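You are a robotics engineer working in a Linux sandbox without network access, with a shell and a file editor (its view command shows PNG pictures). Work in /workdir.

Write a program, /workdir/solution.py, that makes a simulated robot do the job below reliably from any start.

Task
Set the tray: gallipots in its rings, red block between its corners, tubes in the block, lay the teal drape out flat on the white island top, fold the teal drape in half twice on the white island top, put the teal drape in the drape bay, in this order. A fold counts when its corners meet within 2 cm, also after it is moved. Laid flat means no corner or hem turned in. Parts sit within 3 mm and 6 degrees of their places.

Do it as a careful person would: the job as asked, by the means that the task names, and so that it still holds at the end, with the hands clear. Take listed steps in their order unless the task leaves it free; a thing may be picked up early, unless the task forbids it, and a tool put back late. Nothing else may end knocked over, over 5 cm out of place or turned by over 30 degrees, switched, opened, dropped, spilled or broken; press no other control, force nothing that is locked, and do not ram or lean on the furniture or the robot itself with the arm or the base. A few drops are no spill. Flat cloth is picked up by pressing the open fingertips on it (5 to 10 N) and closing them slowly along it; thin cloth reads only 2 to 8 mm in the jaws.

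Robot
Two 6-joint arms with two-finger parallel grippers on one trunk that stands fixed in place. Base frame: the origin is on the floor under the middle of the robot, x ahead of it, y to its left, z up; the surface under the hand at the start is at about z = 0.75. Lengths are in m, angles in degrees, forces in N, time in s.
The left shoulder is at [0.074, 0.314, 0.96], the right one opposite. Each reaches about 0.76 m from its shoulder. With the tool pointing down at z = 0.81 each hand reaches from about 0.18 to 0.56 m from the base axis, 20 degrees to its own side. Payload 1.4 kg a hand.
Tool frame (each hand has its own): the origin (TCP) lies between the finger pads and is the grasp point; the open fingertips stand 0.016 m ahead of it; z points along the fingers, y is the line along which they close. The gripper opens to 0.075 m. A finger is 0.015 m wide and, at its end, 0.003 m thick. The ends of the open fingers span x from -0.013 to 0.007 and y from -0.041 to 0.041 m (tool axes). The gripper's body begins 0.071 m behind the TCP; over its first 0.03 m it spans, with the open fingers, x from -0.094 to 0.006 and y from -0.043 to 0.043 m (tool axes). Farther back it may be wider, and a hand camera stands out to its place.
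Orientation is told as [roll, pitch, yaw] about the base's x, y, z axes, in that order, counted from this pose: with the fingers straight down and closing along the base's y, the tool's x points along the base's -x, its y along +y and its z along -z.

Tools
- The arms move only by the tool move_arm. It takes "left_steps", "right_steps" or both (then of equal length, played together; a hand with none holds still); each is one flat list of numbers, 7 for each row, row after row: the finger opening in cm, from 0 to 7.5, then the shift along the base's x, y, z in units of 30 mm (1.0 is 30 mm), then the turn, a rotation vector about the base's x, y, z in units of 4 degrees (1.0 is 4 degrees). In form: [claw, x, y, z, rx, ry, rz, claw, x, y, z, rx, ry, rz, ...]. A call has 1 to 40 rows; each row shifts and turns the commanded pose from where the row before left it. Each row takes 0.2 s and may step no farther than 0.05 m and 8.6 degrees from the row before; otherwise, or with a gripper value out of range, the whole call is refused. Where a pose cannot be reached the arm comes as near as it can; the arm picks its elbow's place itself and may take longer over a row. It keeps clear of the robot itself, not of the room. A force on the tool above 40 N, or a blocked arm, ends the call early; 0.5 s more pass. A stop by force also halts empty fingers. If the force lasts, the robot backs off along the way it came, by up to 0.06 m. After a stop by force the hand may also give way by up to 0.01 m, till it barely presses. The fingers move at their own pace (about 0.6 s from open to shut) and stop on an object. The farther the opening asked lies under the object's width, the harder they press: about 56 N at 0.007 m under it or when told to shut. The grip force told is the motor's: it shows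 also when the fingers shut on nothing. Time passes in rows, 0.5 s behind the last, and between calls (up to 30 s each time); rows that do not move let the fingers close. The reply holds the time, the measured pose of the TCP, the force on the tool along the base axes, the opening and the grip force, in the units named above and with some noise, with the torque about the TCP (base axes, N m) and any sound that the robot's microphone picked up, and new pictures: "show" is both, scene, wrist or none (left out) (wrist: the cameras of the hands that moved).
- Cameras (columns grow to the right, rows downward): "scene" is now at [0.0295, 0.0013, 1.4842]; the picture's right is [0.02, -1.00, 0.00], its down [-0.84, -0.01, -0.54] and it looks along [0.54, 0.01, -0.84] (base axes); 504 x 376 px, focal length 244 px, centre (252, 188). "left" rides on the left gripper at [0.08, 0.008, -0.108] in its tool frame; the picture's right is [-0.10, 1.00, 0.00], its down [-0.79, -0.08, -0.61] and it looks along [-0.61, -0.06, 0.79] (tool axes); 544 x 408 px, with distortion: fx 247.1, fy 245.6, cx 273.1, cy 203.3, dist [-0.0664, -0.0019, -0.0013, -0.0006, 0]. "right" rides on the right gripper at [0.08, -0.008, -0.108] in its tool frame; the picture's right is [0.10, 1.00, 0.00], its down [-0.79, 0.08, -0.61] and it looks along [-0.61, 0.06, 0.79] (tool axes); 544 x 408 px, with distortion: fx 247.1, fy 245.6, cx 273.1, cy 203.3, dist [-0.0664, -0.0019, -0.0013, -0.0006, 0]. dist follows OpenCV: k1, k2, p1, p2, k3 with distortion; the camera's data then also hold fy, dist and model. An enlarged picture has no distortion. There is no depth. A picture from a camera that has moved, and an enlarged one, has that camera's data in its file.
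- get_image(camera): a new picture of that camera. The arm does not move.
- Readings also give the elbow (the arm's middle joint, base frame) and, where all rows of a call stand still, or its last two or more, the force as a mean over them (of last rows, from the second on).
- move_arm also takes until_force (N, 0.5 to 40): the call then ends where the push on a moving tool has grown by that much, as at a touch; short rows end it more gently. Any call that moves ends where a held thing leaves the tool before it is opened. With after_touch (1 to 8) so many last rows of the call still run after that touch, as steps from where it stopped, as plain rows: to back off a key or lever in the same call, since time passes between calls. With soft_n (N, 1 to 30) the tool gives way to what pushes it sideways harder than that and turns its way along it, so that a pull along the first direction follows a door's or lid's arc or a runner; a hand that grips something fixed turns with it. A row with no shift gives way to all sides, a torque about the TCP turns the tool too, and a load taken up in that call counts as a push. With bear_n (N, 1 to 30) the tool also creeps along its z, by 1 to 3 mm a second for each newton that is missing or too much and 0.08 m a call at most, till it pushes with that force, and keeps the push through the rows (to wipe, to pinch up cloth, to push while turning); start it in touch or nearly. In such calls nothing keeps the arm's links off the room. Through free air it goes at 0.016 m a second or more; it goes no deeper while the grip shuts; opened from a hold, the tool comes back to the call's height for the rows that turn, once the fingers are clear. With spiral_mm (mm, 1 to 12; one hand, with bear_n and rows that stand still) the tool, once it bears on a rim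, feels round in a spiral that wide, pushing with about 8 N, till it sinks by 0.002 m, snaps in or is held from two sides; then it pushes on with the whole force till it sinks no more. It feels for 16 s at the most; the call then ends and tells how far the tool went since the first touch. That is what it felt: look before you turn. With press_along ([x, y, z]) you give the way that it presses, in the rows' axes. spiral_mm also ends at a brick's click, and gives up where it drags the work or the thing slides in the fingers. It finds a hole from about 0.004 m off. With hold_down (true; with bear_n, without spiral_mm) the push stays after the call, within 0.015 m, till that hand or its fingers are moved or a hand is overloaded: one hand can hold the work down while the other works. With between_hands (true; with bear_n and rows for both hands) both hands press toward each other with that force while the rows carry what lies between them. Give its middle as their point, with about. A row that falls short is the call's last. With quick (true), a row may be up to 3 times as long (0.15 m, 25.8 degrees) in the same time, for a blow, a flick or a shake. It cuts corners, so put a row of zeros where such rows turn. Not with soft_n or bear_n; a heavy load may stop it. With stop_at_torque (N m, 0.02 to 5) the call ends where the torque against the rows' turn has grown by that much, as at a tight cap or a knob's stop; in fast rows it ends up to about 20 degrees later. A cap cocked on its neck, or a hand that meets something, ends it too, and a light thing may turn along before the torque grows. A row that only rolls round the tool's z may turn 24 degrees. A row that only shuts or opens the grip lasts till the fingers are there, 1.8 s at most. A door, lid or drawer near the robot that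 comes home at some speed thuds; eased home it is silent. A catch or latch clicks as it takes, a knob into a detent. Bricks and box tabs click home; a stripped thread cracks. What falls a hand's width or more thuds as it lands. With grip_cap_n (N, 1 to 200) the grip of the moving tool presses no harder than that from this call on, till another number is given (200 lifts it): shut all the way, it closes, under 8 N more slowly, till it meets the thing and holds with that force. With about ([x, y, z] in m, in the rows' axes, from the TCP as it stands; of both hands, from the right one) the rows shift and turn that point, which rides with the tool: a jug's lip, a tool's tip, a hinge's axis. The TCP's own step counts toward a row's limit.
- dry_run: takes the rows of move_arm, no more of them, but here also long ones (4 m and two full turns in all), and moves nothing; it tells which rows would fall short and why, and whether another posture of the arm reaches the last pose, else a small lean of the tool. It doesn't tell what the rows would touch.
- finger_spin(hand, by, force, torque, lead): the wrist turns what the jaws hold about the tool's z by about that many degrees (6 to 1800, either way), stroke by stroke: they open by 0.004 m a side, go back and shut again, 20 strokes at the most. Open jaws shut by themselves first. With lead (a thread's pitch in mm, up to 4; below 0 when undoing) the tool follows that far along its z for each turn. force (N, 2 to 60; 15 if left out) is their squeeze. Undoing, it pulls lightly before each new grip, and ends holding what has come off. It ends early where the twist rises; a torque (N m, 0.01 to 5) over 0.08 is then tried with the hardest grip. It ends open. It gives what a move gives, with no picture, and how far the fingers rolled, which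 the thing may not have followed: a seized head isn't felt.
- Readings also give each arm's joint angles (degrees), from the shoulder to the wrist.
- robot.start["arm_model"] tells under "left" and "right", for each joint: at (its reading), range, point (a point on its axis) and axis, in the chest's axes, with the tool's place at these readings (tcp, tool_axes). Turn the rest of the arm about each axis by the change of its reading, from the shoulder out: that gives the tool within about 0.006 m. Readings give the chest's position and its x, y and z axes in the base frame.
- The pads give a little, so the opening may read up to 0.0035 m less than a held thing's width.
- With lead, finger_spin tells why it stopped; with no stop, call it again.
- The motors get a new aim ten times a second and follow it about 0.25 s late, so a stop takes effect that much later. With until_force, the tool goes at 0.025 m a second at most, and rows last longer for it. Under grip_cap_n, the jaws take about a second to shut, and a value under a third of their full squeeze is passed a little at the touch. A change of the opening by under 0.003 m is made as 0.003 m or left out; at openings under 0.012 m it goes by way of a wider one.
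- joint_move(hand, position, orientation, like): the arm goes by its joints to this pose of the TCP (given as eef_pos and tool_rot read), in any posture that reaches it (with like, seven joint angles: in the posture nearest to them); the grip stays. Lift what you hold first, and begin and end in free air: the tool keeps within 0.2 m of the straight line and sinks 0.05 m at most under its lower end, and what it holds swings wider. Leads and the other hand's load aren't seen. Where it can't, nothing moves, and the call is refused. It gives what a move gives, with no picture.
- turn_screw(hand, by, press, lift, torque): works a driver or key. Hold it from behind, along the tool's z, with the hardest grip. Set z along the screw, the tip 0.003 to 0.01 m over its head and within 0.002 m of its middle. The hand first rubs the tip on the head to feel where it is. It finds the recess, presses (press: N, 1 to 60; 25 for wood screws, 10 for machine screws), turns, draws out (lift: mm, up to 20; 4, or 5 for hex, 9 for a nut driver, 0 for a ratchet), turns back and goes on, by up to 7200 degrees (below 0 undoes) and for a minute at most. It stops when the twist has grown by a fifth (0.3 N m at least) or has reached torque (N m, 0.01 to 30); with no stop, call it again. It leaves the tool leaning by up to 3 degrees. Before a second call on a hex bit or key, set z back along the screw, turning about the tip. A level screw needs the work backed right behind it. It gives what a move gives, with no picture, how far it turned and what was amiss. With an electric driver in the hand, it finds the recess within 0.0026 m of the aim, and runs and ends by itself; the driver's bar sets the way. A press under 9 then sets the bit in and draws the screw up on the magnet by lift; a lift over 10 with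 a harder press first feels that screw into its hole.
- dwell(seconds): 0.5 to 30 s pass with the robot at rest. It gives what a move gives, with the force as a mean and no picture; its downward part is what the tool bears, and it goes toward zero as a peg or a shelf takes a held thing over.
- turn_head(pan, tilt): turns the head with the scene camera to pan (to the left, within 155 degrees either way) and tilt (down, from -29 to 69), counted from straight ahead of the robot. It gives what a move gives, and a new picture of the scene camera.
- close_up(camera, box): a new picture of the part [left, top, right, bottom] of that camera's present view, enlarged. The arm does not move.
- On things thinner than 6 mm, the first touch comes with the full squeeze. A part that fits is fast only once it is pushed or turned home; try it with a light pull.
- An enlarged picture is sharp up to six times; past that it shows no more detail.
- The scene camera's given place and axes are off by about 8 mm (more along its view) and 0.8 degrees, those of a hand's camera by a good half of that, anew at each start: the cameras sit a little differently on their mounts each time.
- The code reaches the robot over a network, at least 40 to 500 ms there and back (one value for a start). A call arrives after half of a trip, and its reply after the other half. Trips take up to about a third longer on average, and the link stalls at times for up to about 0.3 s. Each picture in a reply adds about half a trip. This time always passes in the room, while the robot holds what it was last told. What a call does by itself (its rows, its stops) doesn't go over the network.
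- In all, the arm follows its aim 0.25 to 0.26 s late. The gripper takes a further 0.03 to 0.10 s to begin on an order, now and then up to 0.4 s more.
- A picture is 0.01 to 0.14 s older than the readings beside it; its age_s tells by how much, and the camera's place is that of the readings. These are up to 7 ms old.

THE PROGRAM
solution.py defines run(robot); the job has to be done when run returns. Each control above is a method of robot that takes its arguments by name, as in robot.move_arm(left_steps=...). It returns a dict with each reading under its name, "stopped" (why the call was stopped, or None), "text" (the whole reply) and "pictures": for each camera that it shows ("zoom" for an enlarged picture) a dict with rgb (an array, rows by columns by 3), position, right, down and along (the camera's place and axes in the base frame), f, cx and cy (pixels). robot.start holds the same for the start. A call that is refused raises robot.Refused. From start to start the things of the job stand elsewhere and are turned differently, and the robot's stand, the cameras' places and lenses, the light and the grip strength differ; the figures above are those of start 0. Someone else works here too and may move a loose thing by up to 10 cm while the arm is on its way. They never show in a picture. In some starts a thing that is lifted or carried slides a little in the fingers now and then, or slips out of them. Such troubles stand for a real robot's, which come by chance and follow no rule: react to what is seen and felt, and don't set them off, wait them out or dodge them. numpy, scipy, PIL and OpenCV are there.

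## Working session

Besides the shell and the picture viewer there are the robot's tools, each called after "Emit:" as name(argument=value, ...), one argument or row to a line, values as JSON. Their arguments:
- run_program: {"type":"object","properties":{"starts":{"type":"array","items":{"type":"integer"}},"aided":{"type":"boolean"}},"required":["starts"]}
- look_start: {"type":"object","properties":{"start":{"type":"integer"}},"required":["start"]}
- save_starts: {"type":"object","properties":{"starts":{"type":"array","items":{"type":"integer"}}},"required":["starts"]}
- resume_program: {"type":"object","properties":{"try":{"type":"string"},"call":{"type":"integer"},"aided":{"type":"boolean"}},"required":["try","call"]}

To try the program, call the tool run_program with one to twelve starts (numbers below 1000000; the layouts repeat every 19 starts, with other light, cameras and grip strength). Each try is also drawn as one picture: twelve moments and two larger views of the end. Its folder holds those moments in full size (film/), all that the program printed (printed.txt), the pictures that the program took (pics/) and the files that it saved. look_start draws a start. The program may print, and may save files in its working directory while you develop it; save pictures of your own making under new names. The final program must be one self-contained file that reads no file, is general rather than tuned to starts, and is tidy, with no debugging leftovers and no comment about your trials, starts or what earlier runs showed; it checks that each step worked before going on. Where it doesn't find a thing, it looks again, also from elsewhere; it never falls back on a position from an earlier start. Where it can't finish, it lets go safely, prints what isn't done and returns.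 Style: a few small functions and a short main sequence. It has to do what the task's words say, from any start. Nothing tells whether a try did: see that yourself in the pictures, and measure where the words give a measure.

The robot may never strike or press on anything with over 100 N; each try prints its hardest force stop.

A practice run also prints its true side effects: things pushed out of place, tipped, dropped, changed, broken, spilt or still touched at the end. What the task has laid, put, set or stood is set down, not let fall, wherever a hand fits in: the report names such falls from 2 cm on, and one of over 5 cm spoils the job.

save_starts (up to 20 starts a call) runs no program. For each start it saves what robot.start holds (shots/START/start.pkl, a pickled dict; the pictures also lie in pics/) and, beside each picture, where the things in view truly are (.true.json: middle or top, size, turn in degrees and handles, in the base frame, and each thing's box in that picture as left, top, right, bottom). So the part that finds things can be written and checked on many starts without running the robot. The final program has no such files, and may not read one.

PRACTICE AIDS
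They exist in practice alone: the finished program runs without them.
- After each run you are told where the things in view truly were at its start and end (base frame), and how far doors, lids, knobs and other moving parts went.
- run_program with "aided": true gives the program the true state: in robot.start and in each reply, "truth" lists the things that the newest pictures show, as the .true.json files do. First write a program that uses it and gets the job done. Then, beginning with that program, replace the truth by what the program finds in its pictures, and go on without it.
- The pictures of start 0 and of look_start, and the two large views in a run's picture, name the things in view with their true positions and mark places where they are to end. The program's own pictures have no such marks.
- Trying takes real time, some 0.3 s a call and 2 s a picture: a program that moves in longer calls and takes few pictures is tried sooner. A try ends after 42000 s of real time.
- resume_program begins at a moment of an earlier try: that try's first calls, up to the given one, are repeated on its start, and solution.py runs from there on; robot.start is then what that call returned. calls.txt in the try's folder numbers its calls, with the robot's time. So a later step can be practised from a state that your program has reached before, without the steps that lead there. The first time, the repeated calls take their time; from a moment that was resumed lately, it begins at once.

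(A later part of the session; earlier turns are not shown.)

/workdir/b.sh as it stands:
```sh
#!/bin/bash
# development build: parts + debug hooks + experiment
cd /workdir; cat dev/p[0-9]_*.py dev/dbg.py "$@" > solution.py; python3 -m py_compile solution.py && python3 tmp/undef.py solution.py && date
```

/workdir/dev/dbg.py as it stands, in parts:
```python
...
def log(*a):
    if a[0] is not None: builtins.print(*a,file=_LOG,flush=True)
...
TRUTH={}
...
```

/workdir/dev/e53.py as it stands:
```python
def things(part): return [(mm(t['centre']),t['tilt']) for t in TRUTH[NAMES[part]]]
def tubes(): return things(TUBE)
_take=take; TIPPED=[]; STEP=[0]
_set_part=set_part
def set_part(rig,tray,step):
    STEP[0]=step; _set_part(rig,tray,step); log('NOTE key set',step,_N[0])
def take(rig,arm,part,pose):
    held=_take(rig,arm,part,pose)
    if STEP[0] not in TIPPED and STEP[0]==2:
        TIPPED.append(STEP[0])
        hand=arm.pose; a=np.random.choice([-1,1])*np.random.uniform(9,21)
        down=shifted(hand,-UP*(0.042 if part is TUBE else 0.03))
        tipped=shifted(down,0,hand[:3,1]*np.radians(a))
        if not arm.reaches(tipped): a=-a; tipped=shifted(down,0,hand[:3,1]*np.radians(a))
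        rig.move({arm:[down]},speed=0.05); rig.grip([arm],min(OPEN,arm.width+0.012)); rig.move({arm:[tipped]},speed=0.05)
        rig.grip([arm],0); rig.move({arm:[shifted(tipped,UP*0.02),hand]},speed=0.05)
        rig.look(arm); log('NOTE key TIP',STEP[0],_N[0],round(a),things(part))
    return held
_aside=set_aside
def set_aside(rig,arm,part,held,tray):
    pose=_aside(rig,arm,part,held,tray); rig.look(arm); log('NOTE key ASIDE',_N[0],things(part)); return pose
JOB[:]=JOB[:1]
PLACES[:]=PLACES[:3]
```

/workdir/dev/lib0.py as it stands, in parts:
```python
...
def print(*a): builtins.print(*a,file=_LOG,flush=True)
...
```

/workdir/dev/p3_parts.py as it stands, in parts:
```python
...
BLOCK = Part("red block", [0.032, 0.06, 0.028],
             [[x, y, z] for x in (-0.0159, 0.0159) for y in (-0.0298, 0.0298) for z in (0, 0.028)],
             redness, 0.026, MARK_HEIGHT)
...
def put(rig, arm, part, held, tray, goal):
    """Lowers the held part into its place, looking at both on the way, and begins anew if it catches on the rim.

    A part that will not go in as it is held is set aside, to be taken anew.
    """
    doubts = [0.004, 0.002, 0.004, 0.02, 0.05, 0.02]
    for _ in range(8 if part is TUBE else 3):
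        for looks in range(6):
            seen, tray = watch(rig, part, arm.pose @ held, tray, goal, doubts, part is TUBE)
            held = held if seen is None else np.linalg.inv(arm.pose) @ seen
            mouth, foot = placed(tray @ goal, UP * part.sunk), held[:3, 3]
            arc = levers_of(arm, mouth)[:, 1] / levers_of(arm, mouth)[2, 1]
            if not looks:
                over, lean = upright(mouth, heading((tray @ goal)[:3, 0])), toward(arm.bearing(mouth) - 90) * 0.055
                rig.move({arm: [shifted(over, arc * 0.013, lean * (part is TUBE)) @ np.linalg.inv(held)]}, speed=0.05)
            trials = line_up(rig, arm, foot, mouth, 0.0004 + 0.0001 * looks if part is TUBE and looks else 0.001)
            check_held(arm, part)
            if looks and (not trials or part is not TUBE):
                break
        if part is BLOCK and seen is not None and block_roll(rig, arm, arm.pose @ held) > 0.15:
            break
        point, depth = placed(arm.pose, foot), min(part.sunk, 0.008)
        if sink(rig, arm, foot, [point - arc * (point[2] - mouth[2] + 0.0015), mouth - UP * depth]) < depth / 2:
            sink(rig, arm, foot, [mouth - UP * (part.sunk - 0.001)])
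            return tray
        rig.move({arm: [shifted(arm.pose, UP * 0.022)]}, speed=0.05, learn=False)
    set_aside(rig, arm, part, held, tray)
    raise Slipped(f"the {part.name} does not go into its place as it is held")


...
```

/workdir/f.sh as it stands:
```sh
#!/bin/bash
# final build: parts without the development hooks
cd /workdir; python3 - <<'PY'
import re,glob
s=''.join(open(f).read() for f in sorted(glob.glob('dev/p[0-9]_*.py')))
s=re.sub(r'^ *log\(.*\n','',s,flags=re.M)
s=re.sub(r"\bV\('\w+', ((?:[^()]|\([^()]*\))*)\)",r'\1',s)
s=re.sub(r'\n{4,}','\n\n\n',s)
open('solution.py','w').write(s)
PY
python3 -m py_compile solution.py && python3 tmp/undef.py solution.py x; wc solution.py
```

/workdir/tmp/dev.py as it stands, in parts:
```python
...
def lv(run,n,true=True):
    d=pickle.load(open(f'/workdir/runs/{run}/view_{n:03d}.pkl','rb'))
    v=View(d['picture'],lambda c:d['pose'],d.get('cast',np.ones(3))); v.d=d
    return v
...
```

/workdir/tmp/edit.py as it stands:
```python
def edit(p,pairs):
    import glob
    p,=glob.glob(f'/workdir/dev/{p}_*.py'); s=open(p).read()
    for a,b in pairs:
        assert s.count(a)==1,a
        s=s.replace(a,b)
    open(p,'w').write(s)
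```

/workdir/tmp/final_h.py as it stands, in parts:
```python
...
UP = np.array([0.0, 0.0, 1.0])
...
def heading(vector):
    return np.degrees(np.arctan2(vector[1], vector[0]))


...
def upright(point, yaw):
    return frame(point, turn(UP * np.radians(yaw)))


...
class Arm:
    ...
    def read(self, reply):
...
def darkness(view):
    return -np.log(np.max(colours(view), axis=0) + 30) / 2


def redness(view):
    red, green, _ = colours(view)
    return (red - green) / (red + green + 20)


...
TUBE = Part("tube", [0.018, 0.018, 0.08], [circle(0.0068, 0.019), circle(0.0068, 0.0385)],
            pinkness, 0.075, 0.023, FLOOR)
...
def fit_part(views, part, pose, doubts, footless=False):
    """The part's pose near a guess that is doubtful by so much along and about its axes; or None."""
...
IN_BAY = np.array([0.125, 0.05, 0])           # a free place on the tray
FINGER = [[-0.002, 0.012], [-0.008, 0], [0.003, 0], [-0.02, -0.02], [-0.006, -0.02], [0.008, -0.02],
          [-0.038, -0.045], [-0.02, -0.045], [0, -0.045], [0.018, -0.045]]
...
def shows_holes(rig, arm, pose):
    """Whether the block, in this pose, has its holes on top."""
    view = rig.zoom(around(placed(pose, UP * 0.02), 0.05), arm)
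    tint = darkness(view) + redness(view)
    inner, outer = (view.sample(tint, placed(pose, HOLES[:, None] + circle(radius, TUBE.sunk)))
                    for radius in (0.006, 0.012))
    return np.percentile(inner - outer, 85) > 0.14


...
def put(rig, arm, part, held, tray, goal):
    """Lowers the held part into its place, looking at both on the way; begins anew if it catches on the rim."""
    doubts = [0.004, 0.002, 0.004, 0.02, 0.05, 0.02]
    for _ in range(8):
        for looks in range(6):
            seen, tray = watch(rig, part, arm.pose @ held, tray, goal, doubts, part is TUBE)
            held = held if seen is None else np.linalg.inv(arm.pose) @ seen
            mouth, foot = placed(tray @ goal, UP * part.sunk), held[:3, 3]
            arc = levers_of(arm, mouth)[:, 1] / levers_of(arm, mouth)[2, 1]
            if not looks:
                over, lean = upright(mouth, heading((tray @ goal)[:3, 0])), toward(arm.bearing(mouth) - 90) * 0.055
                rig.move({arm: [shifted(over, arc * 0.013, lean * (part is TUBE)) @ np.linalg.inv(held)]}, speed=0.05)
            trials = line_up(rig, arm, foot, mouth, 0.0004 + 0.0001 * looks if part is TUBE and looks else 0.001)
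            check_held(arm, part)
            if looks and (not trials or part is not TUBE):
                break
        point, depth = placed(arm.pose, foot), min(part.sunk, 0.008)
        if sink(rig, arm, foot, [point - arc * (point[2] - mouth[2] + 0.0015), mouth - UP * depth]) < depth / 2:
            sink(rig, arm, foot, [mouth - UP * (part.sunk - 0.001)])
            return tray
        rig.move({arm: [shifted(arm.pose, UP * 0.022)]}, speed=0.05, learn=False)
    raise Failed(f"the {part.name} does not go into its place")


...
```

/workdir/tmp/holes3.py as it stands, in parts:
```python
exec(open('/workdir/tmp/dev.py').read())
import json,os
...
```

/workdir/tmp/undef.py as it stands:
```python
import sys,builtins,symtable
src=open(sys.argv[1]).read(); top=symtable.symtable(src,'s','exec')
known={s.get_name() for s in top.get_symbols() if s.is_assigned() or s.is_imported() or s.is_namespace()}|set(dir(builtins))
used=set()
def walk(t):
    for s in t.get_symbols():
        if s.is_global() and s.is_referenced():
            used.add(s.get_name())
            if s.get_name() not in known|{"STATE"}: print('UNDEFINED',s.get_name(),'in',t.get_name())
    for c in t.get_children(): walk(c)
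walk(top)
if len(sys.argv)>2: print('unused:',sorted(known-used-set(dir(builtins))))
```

```bash
cd /workdir && sed -i 's/arm.pose @ held) > 0.15:/arm.pose @ held) > 0.13:/' dev/p3_parts.py && cat >> dev/e53.py <<'EOF'
_roll=block_roll; ONCE=[]
def block_roll(rig,arm,pose):
    r=_roll(rig,arm,pose); log('NOTE key true',things(BLOCK))
    if not ONCE and abs(TRUTH['transfer tray'][0]['centre'][1]-0.13)<0.01: ONCE.append(1); return np.inf
    return r
EOF
./b.sh dev/d0.py dev/e53.py
```

```text
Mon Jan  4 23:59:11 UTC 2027
```

Emit:
run_program(
  starts=[4,11,273,151],
  aided=true,
)

```text
start 4: the program ran to its end; ended at 198 s after 179 calls; force stops 0; side effects: none; picture: runs/178_start4/film.png
truly, at the start (base frame, m): steel gallipot middle [0.306, 0.308, 0.765], turned -158.0 degrees; steel gallipot middle [0.438, 0.328, 0.765], turned -105.0 degrees; red tube block middle [0.497, 0.331, 0.764], turned -91.0 degrees; flushing tube middle [0.553, 0.345, 0.794], turned -90.0 degrees; flushing tube middle [0.597, 0.345, 0.794], turned -90.0 degrees; teal drape middle [0.443, -0.259, 0.756], its own corners [[0.305, -0.148, 0.751], [0.378, -0.493, 0.751], [0.554, -0.357, 0.751], [0.486, -0.026, 0.751]], 47% lying open; white island top top [0.525, -0.215, 0.75], turned -90.0 degrees; drape bay top [0.536, 0.13, 0.754], turned -90.0 degrees; transfer tray middle [0.478, 0.13, 0.76], turned -90.0 degrees; island labels drawer middle [0.41, 0.065, 0.617], slid to 0.0 (shut 0.0, open 0.361); white tube stand middle [0.575, 0.345, 0.763], turned -90.0 degrees
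truly, at the end (base frame, m): steel gallipot middle [0.35, 0.148, 0.77], turned -164.0 degrees; steel gallipot middle [0.349, 0.218, 0.769], turned -109.0 degrees; red tube block middle [0.349, 0.055, 0.768], turned -90.0 degrees; flushing tube middle [0.553, 0.345, 0.794], turned -90.0 degrees; flushing tube middle [0.597, 0.345, 0.794], turned -90.0 degrees; teal drape middle [0.443, -0.259, 0.756], its own corners [[0.305, -0.148, 0.751], [0.378, -0.493, 0.751], [0.554, -0.357, 0.751], [0.486, -0.026, 0.751]], 47% lying open; white island top top [0.525, -0.215, 0.75], turned -90.0 degrees; drape bay top [0.536, 0.13, 0.754], turned -90.0 degrees; island denuding drawer middle [0.41, -0.545, 0.617], slid to 0.0 (shut 0.0, open 0.361)
truly, parts that move: island labels drawer slides from 0 (shut) to 361 (open) mm: 0 at the start, 0 to 0 on the way, 0 at the end; island denuding drawer slides from 0 (shut) to 361 (open) mm: 0 at the start, 0 to 0 on the way, 0 at the end; island tissue drawer slides from 0 (shut) to 361 (open) mm: 0 at the start, 0 to 0 on the way, 0 at the end

start 11: the program ran to its end; ended at 280 s after 221 calls; force stops 0; side effects: none; picture: runs/178_start11/film.png
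truly, at the start (base frame, m): steel gallipot middle [0.26, 0.421, 0.765], turned 161.0 degrees; steel gallipot middle [0.35, 0.411, 0.765], turned -94.0 degrees; red tube block middle [0.465, 0.419, 0.764], turned 109.0 degrees; flushing tube middle [0.581, 0.422, 0.794], turned -111.0 degrees; flushing tube middle [0.623, 0.407, 0.794], turned -111.0 degrees; teal drape middle [0.469, -0.171, 0.756], its own corners [[0.376, -0.021, 0.751], [0.332, -0.371, 0.751], [0.543, -0.3, 0.751], [0.587, 0.035, 0.751]], 47% lying open; white island top top [0.475, -0.115, 0.75], turned -90.0 degrees; drape bay top [0.486, 0.23, 0.754], turned -90.0 degrees; transfer tray middle [0.428, 0.23, 0.76], turned -90.0 degrees; white tube stand middle [0.602, 0.414, 0.763], turned -111.0 degrees; island labels drawer middle [0.36, 0.165, 0.617], slid to 0.0 (shut 0.0, open 0.361)
truly, at the end (base frame, m): steel gallipot middle [0.299, 0.318, 0.77], turned 134.0 degrees; steel gallipot middle [0.301, 0.248, 0.769], turned -114.0 degrees; red tube block middle [0.3, 0.155, 0.768], turned 89.0 degrees; flushing tube middle [0.581, 0.422, 0.794], turned -111.0 degrees; flushing tube middle [0.623, 0.407, 0.794], turned -111.0 degrees; teal drape middle [0.469, -0.171, 0.756], its own corners [[0.376, -0.021, 0.751], [0.332, -0.371, 0.751], [0.543, -0.3, 0.751], [0.587, 0.035, 0.751]], 47% lying open; white island top top [0.475, -0.115, 0.75], turned -90.0 degrees; drape bay top [0.486, 0.23, 0.754], turned -90.0 degrees; yellow carry incubator lid middle [0.329, -0.855, 0.913], turned to -0.0 degrees (shut 0.0, open 95.0); island denuding drawer middle [0.36, -0.445, 0.617], slid to 0.0 (shut 0.0, open 0.361); yellow carry incubator middle [0.34, -0.855, 0.838], turned 90.0 degrees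; yellow carry incubator latch middle [0.447, -0.855, 0.933], turned to 0.0 degrees (shut 0.0, open 90.0); transfer tray middle [0.428, 0.23, 0.76], turned -90.0 degrees
truly, parts that move: island labels drawer slides from 0 (shut) to 361 (open) mm: 0 at the start, 0 to 0 on the way, 0 at the end; island denuding drawer slides from 0 (shut) to 361 (open) mm: 0 at the start, 0 to 0 on the way, 0 at the end; yellow carry incubator lid turns from 0 (shut) to 95 (open) degrees: -0 at the start, -0 to -0 on the way, -0 at the end; yellow carry incubator latch turns from 0 (shut) to 90 (open) degrees: 0 at the start, 0 to 0 on the way, 0 at the end; island tissue drawer slides from 0 (shut) to 361 (open) mm: 0 at the start, 0 to 0 on the way, 0 at the end

start 273: the program ran to its end; ended at 298 s after 231 calls; force stops 0; side effects: none; picture: runs/178_start273/film.png
truly, at the start (base frame, m): steel gallipot middle [0.292, 0.447, 0.765], turned -98.0 degrees; steel gallipot middle [0.354, 0.402, 0.765], turned -90.0 degrees; red tube block middle [0.469, 0.431, 0.764], turned -92.0 degrees; flushing tube middle [0.595, 0.449, 0.794], turned -102.0 degrees; flushing tube middle [0.638, 0.44, 0.794], turned -102.0 degrees; teal drape middle [0.428, -0.198, 0.756], its own corners [[0.322, -0.057, 0.751], [0.308, -0.41, 0.751], [0.512, -0.32, 0.751], [0.527, 0.017, 0.751]], 47% lying open; white island top top [0.525, -0.115, 0.75], turned -90.0 degrees; drape bay top [0.536, 0.23, 0.754], turned -90.0 degrees; transfer tray middle [0.478, 0.23, 0.76], turned -90.0 degrees; island labels drawer middle [0.41, 0.165, 0.617], slid to 0.0 (shut 0.0, open 0.361)
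truly, at the end (base frame, m): steel gallipot middle [0.35, 0.247, 0.769], turned -134.0 degrees; steel gallipot middle [0.35, 0.318, 0.769], turned -113.0 degrees; red tube block middle [0.35, 0.155, 0.768], turned -89.0 degrees; flushing tube middle [0.595, 0.449, 0.794], turned -102.0 degrees; flushing tube middle [0.638, 0.44, 0.794], turned -102.0 degrees; teal drape middle [0.428, -0.198, 0.756], its own corners [[0.322, -0.057, 0.751], [0.308, -0.41, 0.751], [0.512, -0.32, 0.751], [0.527, 0.017, 0.751]], 47% lying open; white island top top [0.525, -0.115, 0.75], turned -90.0 degrees; drape bay top [0.536, 0.23, 0.754], turned -90.0 degrees; yellow carry incubator lid middle [0.379, -0.855, 0.913], turned to -0.0 degrees (shut 0.0, open 95.0); island denuding drawer middle [0.41, -0.445, 0.617], slid to 0.0 (shut 0.0, open 0.361); yellow carry incubator middle [0.39, -0.855, 0.838], turned 90.0 degrees
truly, parts that move: island labels drawer slides from 0 (shut) to 361 (open) mm: 0 at the start, 0 to 0 on the way, 0 at the end; island denuding drawer slides from 0 (shut) to 361 (open) mm: 0 at the start, 0 to 0 on the way, 0 at the end; yellow carry incubator lid turns from 0 (shut) to 95 (open) degrees: -0 at the start, -0 to -0 on the way, -0 at the end; island tissue drawer slides from 0 (shut) to 361 (open) mm: 0 at the start, 0 to 0 on the way, 0 at the end

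start 151: the program ran to its end; ended at 242 s after 223 calls; force stops 0; side effects: none; picture: runs/178_start151/film.png
truly, at the start (base frame, m): steel gallipot middle [0.264, 0.394, 0.765], turned 2.0 degrees; steel gallipot middle [0.339, 0.383, 0.765], turned -96.0 degrees; red tube block middle [0.463, 0.364, 0.764], turned -113.0 degrees; flushing tube middle [0.559, 0.379, 0.794], turned -73.0 degrees; flushing tube middle [0.601, 0.392, 0.794], turned -73.0 degrees; teal drape middle [0.411, -0.253, 0.756], its own corners [[0.267, -0.152, 0.751], [0.363, -0.491, 0.751], [0.529, -0.342, 0.751], [0.439, -0.018, 0.751]], 48% lying open; white island top top [0.475, -0.165, 0.75], turned -90.0 degrees; drape bay top [0.486, 0.18, 0.754], turned -90.0 degrees; transfer tray middle [0.428, 0.18, 0.76], turned -90.0 degrees; island labels drawer middle [0.36, 0.115, 0.617], slid to 0.0 (shut 0.0, open 0.361)
truly, at the end (base frame, m): steel gallipot middle [0.299, 0.268, 0.769], turned -19.0 degrees; steel gallipot middle [0.3, 0.198, 0.769], turned -102.0 degrees; red tube block middle [0.3, 0.104, 0.768], turned -90.0 degrees; flushing tube middle [0.562, 0.378, 0.794], turned -74.0 degrees; flushing tube middle [0.602, 0.392, 0.794], turned -72.0 degrees; teal drape middle [0.411, -0.253, 0.756], its own corners [[0.267, -0.152, 0.751], [0.363, -0.491, 0.751], [0.529, -0.342, 0.751], [0.439, -0.018, 0.751]], 48% lying open; white island top top [0.475, -0.165, 0.75], turned -90.0 degrees; drape bay top [0.486, 0.18, 0.754], turned -90.0 degrees; island denuding drawer middle [0.36, -0.495, 0.617], slid to 0.0 (shut 0.0, open 0.361); yellow carry incubator lid middle [0.329, -0.905, 0.913], turned to -0.0 degrees (shut 0.0, open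 95.0); yellow carry incubator middle [0.34, -0.905, 0.838], turned 90.0 degrees
truly, parts that move: island labels drawer slides from 0 (shut) to 361 (open) mm: 0 at the start, 0 to 0 on the way, 0 at the end; island denuding drawer slides from 0 (shut) to 361 (open) mm: 0 at the start, 0 to 0 on the way, 0 at the end; yellow carry incubator lid turns from 0 (shut) to 95 (open) degrees: -0 at the start, -0 to -0 on the way, -0 at the end; island tissue drawer slides from 0 (shut) to 361 (open) mm: 0 at the start, 0 to 0 on the way, 0 at the end
```

```bash
cd /workdir && for s in 4 11 273 151; do echo == $s; grep -E "NOTE key (TIP|set|SLIPPED|nudge|roll|true)|NOTE sits|FAILED" runs/178_start$s/log.txt | cut -c1-220; done
```

```text
== 4
NOTE sits [ 0.9 -0.3 -0.3 -1.6 -1.  -0.6]
NOTE key set 0 66
NOTE sits [-0.4 -0.4 -0.6 -2.6 -2.  -0.5]
NOTE key set 1 103
NOTE key TIP 2 120 -12 [([485, 331, 791], 13)]
NOTE key roll 121 -0.0 -40.0 0.006
NOTE key true [([485, 331, 791], 13)]
NOTE key SLIPPED the red block was held too awkwardly for its place
NOTE key SLIPPED the red block is not where it was seen
NOTE key roll 152 0.4 6.0 -0.001
NOTE key true [([363, 342, 791], 0)]
NOTE key roll 163 0.23 3.0 0.0
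NOTE key true [([354, 52, 784], 2)]
NOTE sits [ 0.3  2.2  0.1 -0.4  0.3 -0.1]
NOTE key nudge
NOTE sits [-0.9  0.6  0.  -0.5  0.4 -0.6]
NOTE key set 2 178
== 11
NOTE sits [ 0.6  0.1 -0.2 -0.5 -1.5 -0.1]
NOTE key set 0 59
NOTE sits [ 0.9  0.  -0.7  0.   1.1  0.1]
NOTE key set 1 93
NOTE key TIP 2 110 -13 [([461, 419, 789], 13)]
NOTE key roll 111 0.01 23.0 -0.002
NOTE key true [([461, 419, 789], 13)]
NOTE key SLIPPED the red block was held too awkwardly for its place
NOTE key roll 133 0.01 -9.0 0.006
NOTE key true [([390, 429, 796], 90)]
NOTE key SLIPPED the red block was held too awkwardly for its place
NOTE key roll 156 -0.02 -20.0 -0.006
NOTE key true [([401, 428, 793], 180)]
NOTE key SLIPPED the red block was held too awkwardly for its place
NOTE key roll 178 -0.0 -11.0 0.006
NOTE key true [([393, 425, 794], 90)]
NOTE key SLIPPED the red block was held too awkwardly for its place
NOTE key roll 199 0.21 3.0 0.001
NOTE key true [([397, 426, 788], 0)]
NOTE key roll 212 0.15 0.0 0.0
NOTE key true [([305, 152, 783], 2)]
NOTE sits [-0.3  0.5 -0.4  0.  -0.1 -1.1]
NOTE key set 2 220
== 273
NOTE key SLIPPED the gallipot is not where it was seen
NOTE sits [-0.2 -1.  -0.1 -0.3 -1.6 -0.2]
NOTE key set 0 62
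NOTE sits [ 0.1  0.4 -0.5 -0.1 -0.7  0.1]
NOTE key set 1 97
NOTE key TIP 2 115 -16 [([471, 435, 795], 16)]
NOTE key roll 116 0.04 34.0 0.001
NOTE key true [([471, 435, 795], 16)]
NOTE key SLIPPED the red block was held too awkwardly for its place
NOTE key roll 139 0.01 -11.0 0.006
NOTE key true [([443, 428, 793], 93)]
NOTE key SLIPPED the red block was held too awkwardly for its place
NOTE key roll 164 0.04 -40.0 0.006
NOTE key true [([445, 431, 788], 179)]
NOTE key SLIPPED the red block was held too awkwardly for its place
NOTE key roll 186 0.01 -14.0 0.006
NOTE key true [([441, 429, 793], 90)]
NOTE key SLIPPED the red block was held too awkwardly for its place
NOTE key roll 208 0.22 9.0 0.0
NOTE key true [([455, 428, 792], 0)]
NOTE key roll 222 0.18 0.0 0.0
NOTE key true [([355, 152, 785], 2)]
NOTE sits [ 0.4 -0.4 -0.4 -0.1  0.3  0.7]
NOTE key set 2 230
== 151
NOTE key SLIPPED the gallipot does not go into its place as it is held
NOTE sits [ 3.  -0.6 -0.2  1.5  3.7  0. ]
NOTE key nudge
NOTE sits [ 2.6 -1.1 -0.1  2.6  2.9 -0.3]
NOTE key nudge
NOTE sits [ 2.8 -0.5 -0.2  1.   3.6 -0.5]
NOTE key nudge
NOTE sits [-0.4 -0.7  0.1 -2.7 -3.   0.1]
NOTE key set 0 123
NOTE sits [-0.6 -0.  -0.  -0.8 -0.3 -1. ]
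NOTE key set 1 155
NOTE key TIP 2 174 -14 [([435, 365, 770], 20)]
NOTE key roll 175 0.01 23.0 -0.006
NOTE key true [([435, 365, 770], 20)]
NOTE key SLIPPED the red block was held too awkwardly for its place
NOTE key roll 198 0.27 -11.0 0.0
NOTE key true [([376, 377, 791], 0)]
NOTE key roll 214 0.18 3.0 0.0
NOTE key true [([305, 100, 784], 1)]
NOTE sits [ 0.2 -0.7 -0.  -0.7  0.8  0.1]
NOTE key set 2 222
```

```bash
cd /workdir && awk '{print} /NOTE key set 0/{exit}' runs/178_start151/log.txt | grep -E "^NOTE" | cut -c1-150 | tail -75
```

```text
NOTE survey [2, 1, 2]
NOTE see gallipot 25 [41] [353.1 383.8 758.4]
NOTE see gallipot 28 [47] [351.5 385.8 755.9]
NOTE see gallipot 30 [59] [352.1 385.8 754.9]
NOTE width 0.0404 lean 0.0 J3 112.0
NOTE place 34 [-0.6  0.7 -0.5]
NOTE part [50] [ 6.2  0.1 -3.   0.2 -1.6  0. ]
NOTE    true-est [ 0.2  0.  -2. ] tilt 0
NOTE creep 3 [ 7.8 -2.9 11. ]
NOTE place 40 [-0.4  0.7  0.4]
NOTE part [46] [ 1.9  0.4 -1.5  0.2 -1.3 -0. ]
NOTE    true-est [-0.9  0.1 -0.3] tilt 2
NOTE creep 4 [ 4.5 -1.   6.8]
NOTE sink [-1.2  0.3  3.7]
NOTE place 48 [-0.7 -0.6 -0.1]
NOTE part [44] [-1.1 -0.1 -0.2  0.   1.9  0.1]
NOTE    true-est [-0.8 -0.6  0.4] tilt 8
NOTE creep 2 [ 6.2 -1.8  8.8]
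NOTE place 53 [1.3 0.  0. ]
NOTE part [45] [ 0.1 -0.  -0.1 -0.2  0.   0. ]
NOTE    true-est [-1.1 -0.3  0.2] tilt 3
NOTE creep 0 [ 5.  -1.9  8.7]
NOTE sink [-1.4  0.2  4.1]
NOTE place 57 [-0.9  0.1 -0.2]
NOTE part [50] [ 0.4 -0.2 -0.   0.  -0.4 -0. ]
NOTE    true-est [-1.4  0.  -0.1] tilt 6
NOTE creep 2 [ 6.6 -2.4  9.2]
NOTE place 62 [ 0.9 -0.1  0. ]
NOTE part [41] [ 0.1  0.  -0.1 -0.2 -0.1  0. ]
NOTE    true-est [-1.8  0.1  0.9] tilt 4
NOTE creep 0 [ 5.8 -2.3  9. ]
NOTE sink [-2.6  0.4  3.8]
NOTE key ASIDE 68 [([264, 394, 765], 0), ([421, 228, 770], 3)]
NOTE key SLIPPED the gallipot does not go into its place as it is held
NOTE survey [2, 1, 2]
NOTE see gallipot 75 [49] [437.6 225.8 757.4]
NOTE see gallipot 77 [50] [438.1 228.5 755.9]
NOTE see gallipot 79 [60] [434.3 229.5 759.2]
NOTE width 0.0404 lean 0.0 J3 87.0
NOTE place 83 [ 0.2  0.4 -0.6]
NOTE part [44] [ 5.9  0.1 -1.  -0.1 -1.3  0. ]
NOTE    true-est [ 0.4 -0.4 -1.2] tilt 1
NOTE creep 4 [ 5.7 -1.5  8.8]
NOTE place 90 [-1.5 -0.2  0.2]
NOTE part [38] [ 1.9 -0.4 -1.1 -0.2 -2.  -0. ]
NOTE    true-est [-0.8 -0.4 -0.6] tilt 2
NOTE creep 3 [ 3.  -0.4  5.1]
NOTE sink [0.4 0.1 2.6]
NOTE sink [ 0.7 -0.   1.6]
NOTE place 99 [-0.   1.2  0.2]
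NOTE part [33] [1.1 1.4 0.1 1.6 3.3 0.2]
NOTE    true-est [-3.3  0.   3.1] tilt 10
NOTE sits [ 3.  -0.6 -0.2  1.5  3.7  0. ]
NOTE key nudge
NOTE place 106 [-0.3 -0.8  0.1]
NOTE part [39] [ 0.8 -0.6  0.1  2.5  3.1 -0.3]
NOTE    true-est [-3.2  0.3  3. ] tilt 10
NOTE sits [ 2.6 -1.1 -0.1  2.6  2.9 -0.3]
NOTE key nudge
NOTE place 113 [0.3 0.4 0.2]
NOTE part [33] [ 1.2  0.5  0.1  1.1  3.6 -0.5]
NOTE    true-est [-3.2 -0.   3.1] tilt 10
NOTE sits [ 2.8 -0.5 -0.2  1.   3.6 -0.5]
NOTE key nudge
NOTE place 120 [ 0.1  0.5 -0.1]
NOTE part [56] [ 1.3 -1.6  0.1 -2.6 -2.6  0.2]
NOTE    true-est [-0.7  1.2 -0.1] tilt 0
NOTE sits [-0.4 -0.7  0.1 -2.7 -3.   0.1]
NOTE key set 0 123
```

```bash
cd /workdir && python3 - <<'EOF'
exec(open('tmp/edit.py').read())
edit('p3',[
('''    tint = darkness(view) + redness(view)

    def contrasts''','''    seen = fit_part([view], BLOCK, pose, HELD_DOUBTS)
    pose, tint = pose if seen is None else seen, darkness(view) + redness(view)

    def contrasts'''),
('''    doubts = [0.004, 0.002, 0.004, 0.02, 0.05, 0.02]
''',''),
('tray, goal, doubts, part is TUBE)','tray, goal, HELD_DOUBTS, part is TUBE)'),
('''FINGER = [[-0.002''','''HELD_DOUBTS = [0.004, 0.002, 0.004, 0.02, 0.05, 0.02]
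FINGER = [[-0.002'''),
])
exec(open('/workdir/tmp/dev.py').read())
_N=[0]
def log(*a):
    if a[0]: print('   ',*a[2:])
def quality(s): pass
class R:
    def zoom(self,*a): return self.v
r=R()
for run,ns in {'178_start4':(121,152,163),'178_start11':(111,133,156,178,199,212),'178_start273':(116,139,164,186,208,222),'178_start151':(175,198,214)}.items():
    for n in ns:
        r.v=v=lv(run,n); tool=v.d['tool']; print(run,n,v.d['truth']['red tube block'][0]['tilt'],end=' ')
        block_roll(r,None,upright(tool[:3,3]-UP*0.026,heading(tool[:3,1])-90))
EOF
./f.sh; diff tmp/final_h.py solution.py; awk 'length>120' solution.py
```

```text
178_start4 121 13     0.36 14.0 0.002
178_start4 152 0     0.38 3.0 0.0
178_start4 163 2     0.23 3.0 0.0
178_start11 111 13     0.19 14.0 0.0
178_start11 133 90     0.01 -9.0 0.006
178_start11 156 180     0.03 -20.0 0.006
178_start11 178 90     -0.0 -11.0 0.006
178_start11 199 0     0.21 3.0 0.0
178_start11 212 2     0.14 3.0 0.0
178_start273 116 16     0.29 20.0 0.0
178_start273 139 93     0.01 -11.0 0.006
178_start273 164 179     0.04 -20.0 0.006
178_start273 186 90     0.02 -11.0 0.006
178_start273 208 0     0.21 0.0 0.0
178_start273 222 2     0.17 3.0 0.0
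178_start151 175 20     0.24 20.0 0.0
178_start151 198 0     0.31 3.0 0.0
178_start151 214 1     0.19 3.0 0.0
unused: ['run']
  2093  12974 103287 solution.py
928a929
> HELD_DOUBTS = [0.004, 0.002, 0.004, 0.02, 0.05, 0.02]
1116,1122c1117,1138
< def shows_holes(rig, arm, pose):
<     """Whether the block, in this pose, has its holes on top."""
<     view = rig.zoom(around(placed(pose, UP * 0.02), 0.05), arm)
<     tint = darkness(view) + redness(view)
<     inner, outer = (view.sample(tint, placed(pose, HOLES[:, None] + circle(radius, TUBE.sunk)))
<                     for radius in (0.006, 0.012))
<     return np.percentile(inner - outer, 85) > 0.14
---
> def set_aside(rig, arm, part, held, tray):
>     """Sets the held part down on a free place, without letting go; returns its pose there."""
>     place = ASIDE if part is BLOCK else IN_BAY
>     pose = tray @ upright(place, bring(rig, arm, part, held, tray, place))
>     rig.move({arm: [pose @ np.linalg.inv(held)]}, speed=0.04)
>     return pose
> 
> 
> def block_roll(rig, arm, pose):
>     """How far the block is rolled about its length from this pose, as its holes tell; infinite if they do not show."""
>     view, middle = rig.zoom(around(placed(pose, UP * 0.02), 0.05), arm), frame(UP * BLOCK.size[2] / 2)
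>     seen = fit_part([view], BLOCK, pose, HELD_DOUBTS)
>     pose, tint = pose if seen is None else seen, darkness(view) + redness(view)
> 
>     def contrasts(roll, aside, step):
>         rolled = pose @ shifted(middle, [0, aside, 0], [0, roll, 0]) @ np.linalg.inv(middle)
>         inner, outer = (view.sample(tint, placed(rolled, HOLES[:, None] + circle(radius, TUBE.sunk)))
>                         for radius in HOLE.size[0] / 2 + np.array([-step, step]))
>         return inner - outer
>     guesses = [(roll, aside) for roll in np.linspace(-0.7, 0.7, 29) for aside in np.linspace(-0.006, 0.006, 13)]
>     roll, aside = max(guesses, key=lambda guess: contrasts(*guess, 0.001).mean())
>     return abs(roll) if np.percentile(contrasts(roll, aside, 0.0025), 30) > 0.06 else np.inf
1128c1144
<     toppled = by_ends and not shows_holes(rig, arm, arm.pose @ held)
---
>     toppled = by_ends and block_roll(rig, arm, arm.pose @ held) == np.inf
1131,1132c1147
<     pose = tray @ upright(ASIDE, bring(rig, arm, BLOCK, held, tray, ASIDE))
<     rig.move({arm: [pose @ np.linalg.inv(held)]}, speed=0.04)
---
>     pose = set_aside(rig, arm, BLOCK, held, tray)
1204,1206c1219,1223
<     """Lowers the held part into its place, looking at both on the way; begins anew if it catches on the rim."""
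<     doubts = [0.004, 0.002, 0.004, 0.02, 0.05, 0.02]
<     for _ in range(8):
---
>     """Lowers the held part into its place, looking at both on the way, and begins anew if it catches on the rim.
> 
>     A part that will not go in as it is held is set aside, to be taken anew.
>     """
>     for _ in range(8 if part is TUBE else 3):
1208c1225
<             seen, tray = watch(rig, part, arm.pose @ held, tray, goal, doubts, part is TUBE)
---
>             seen, tray = watch(rig, part, arm.pose @ held, tray, goal, HELD_DOUBTS, part is TUBE)
1218a1236,1237
>         if part is BLOCK and seen is not None and block_roll(rig, arm, arm.pose @ held) > 0.13:
>             break
1224c1243,1244
<     raise Failed(f"the {part.name} does not go into its place")
---
>     set_aside(rig, arm, part, held, tray)
>     raise Slipped(f"the {part.name} does not go into its place as it is held")
```

```bash
cd /workdir && cp solution.py tmp/final_i.py && df -h . | tail -1
```

```text
/dev/vda        252G   34G   48G  42% /
```

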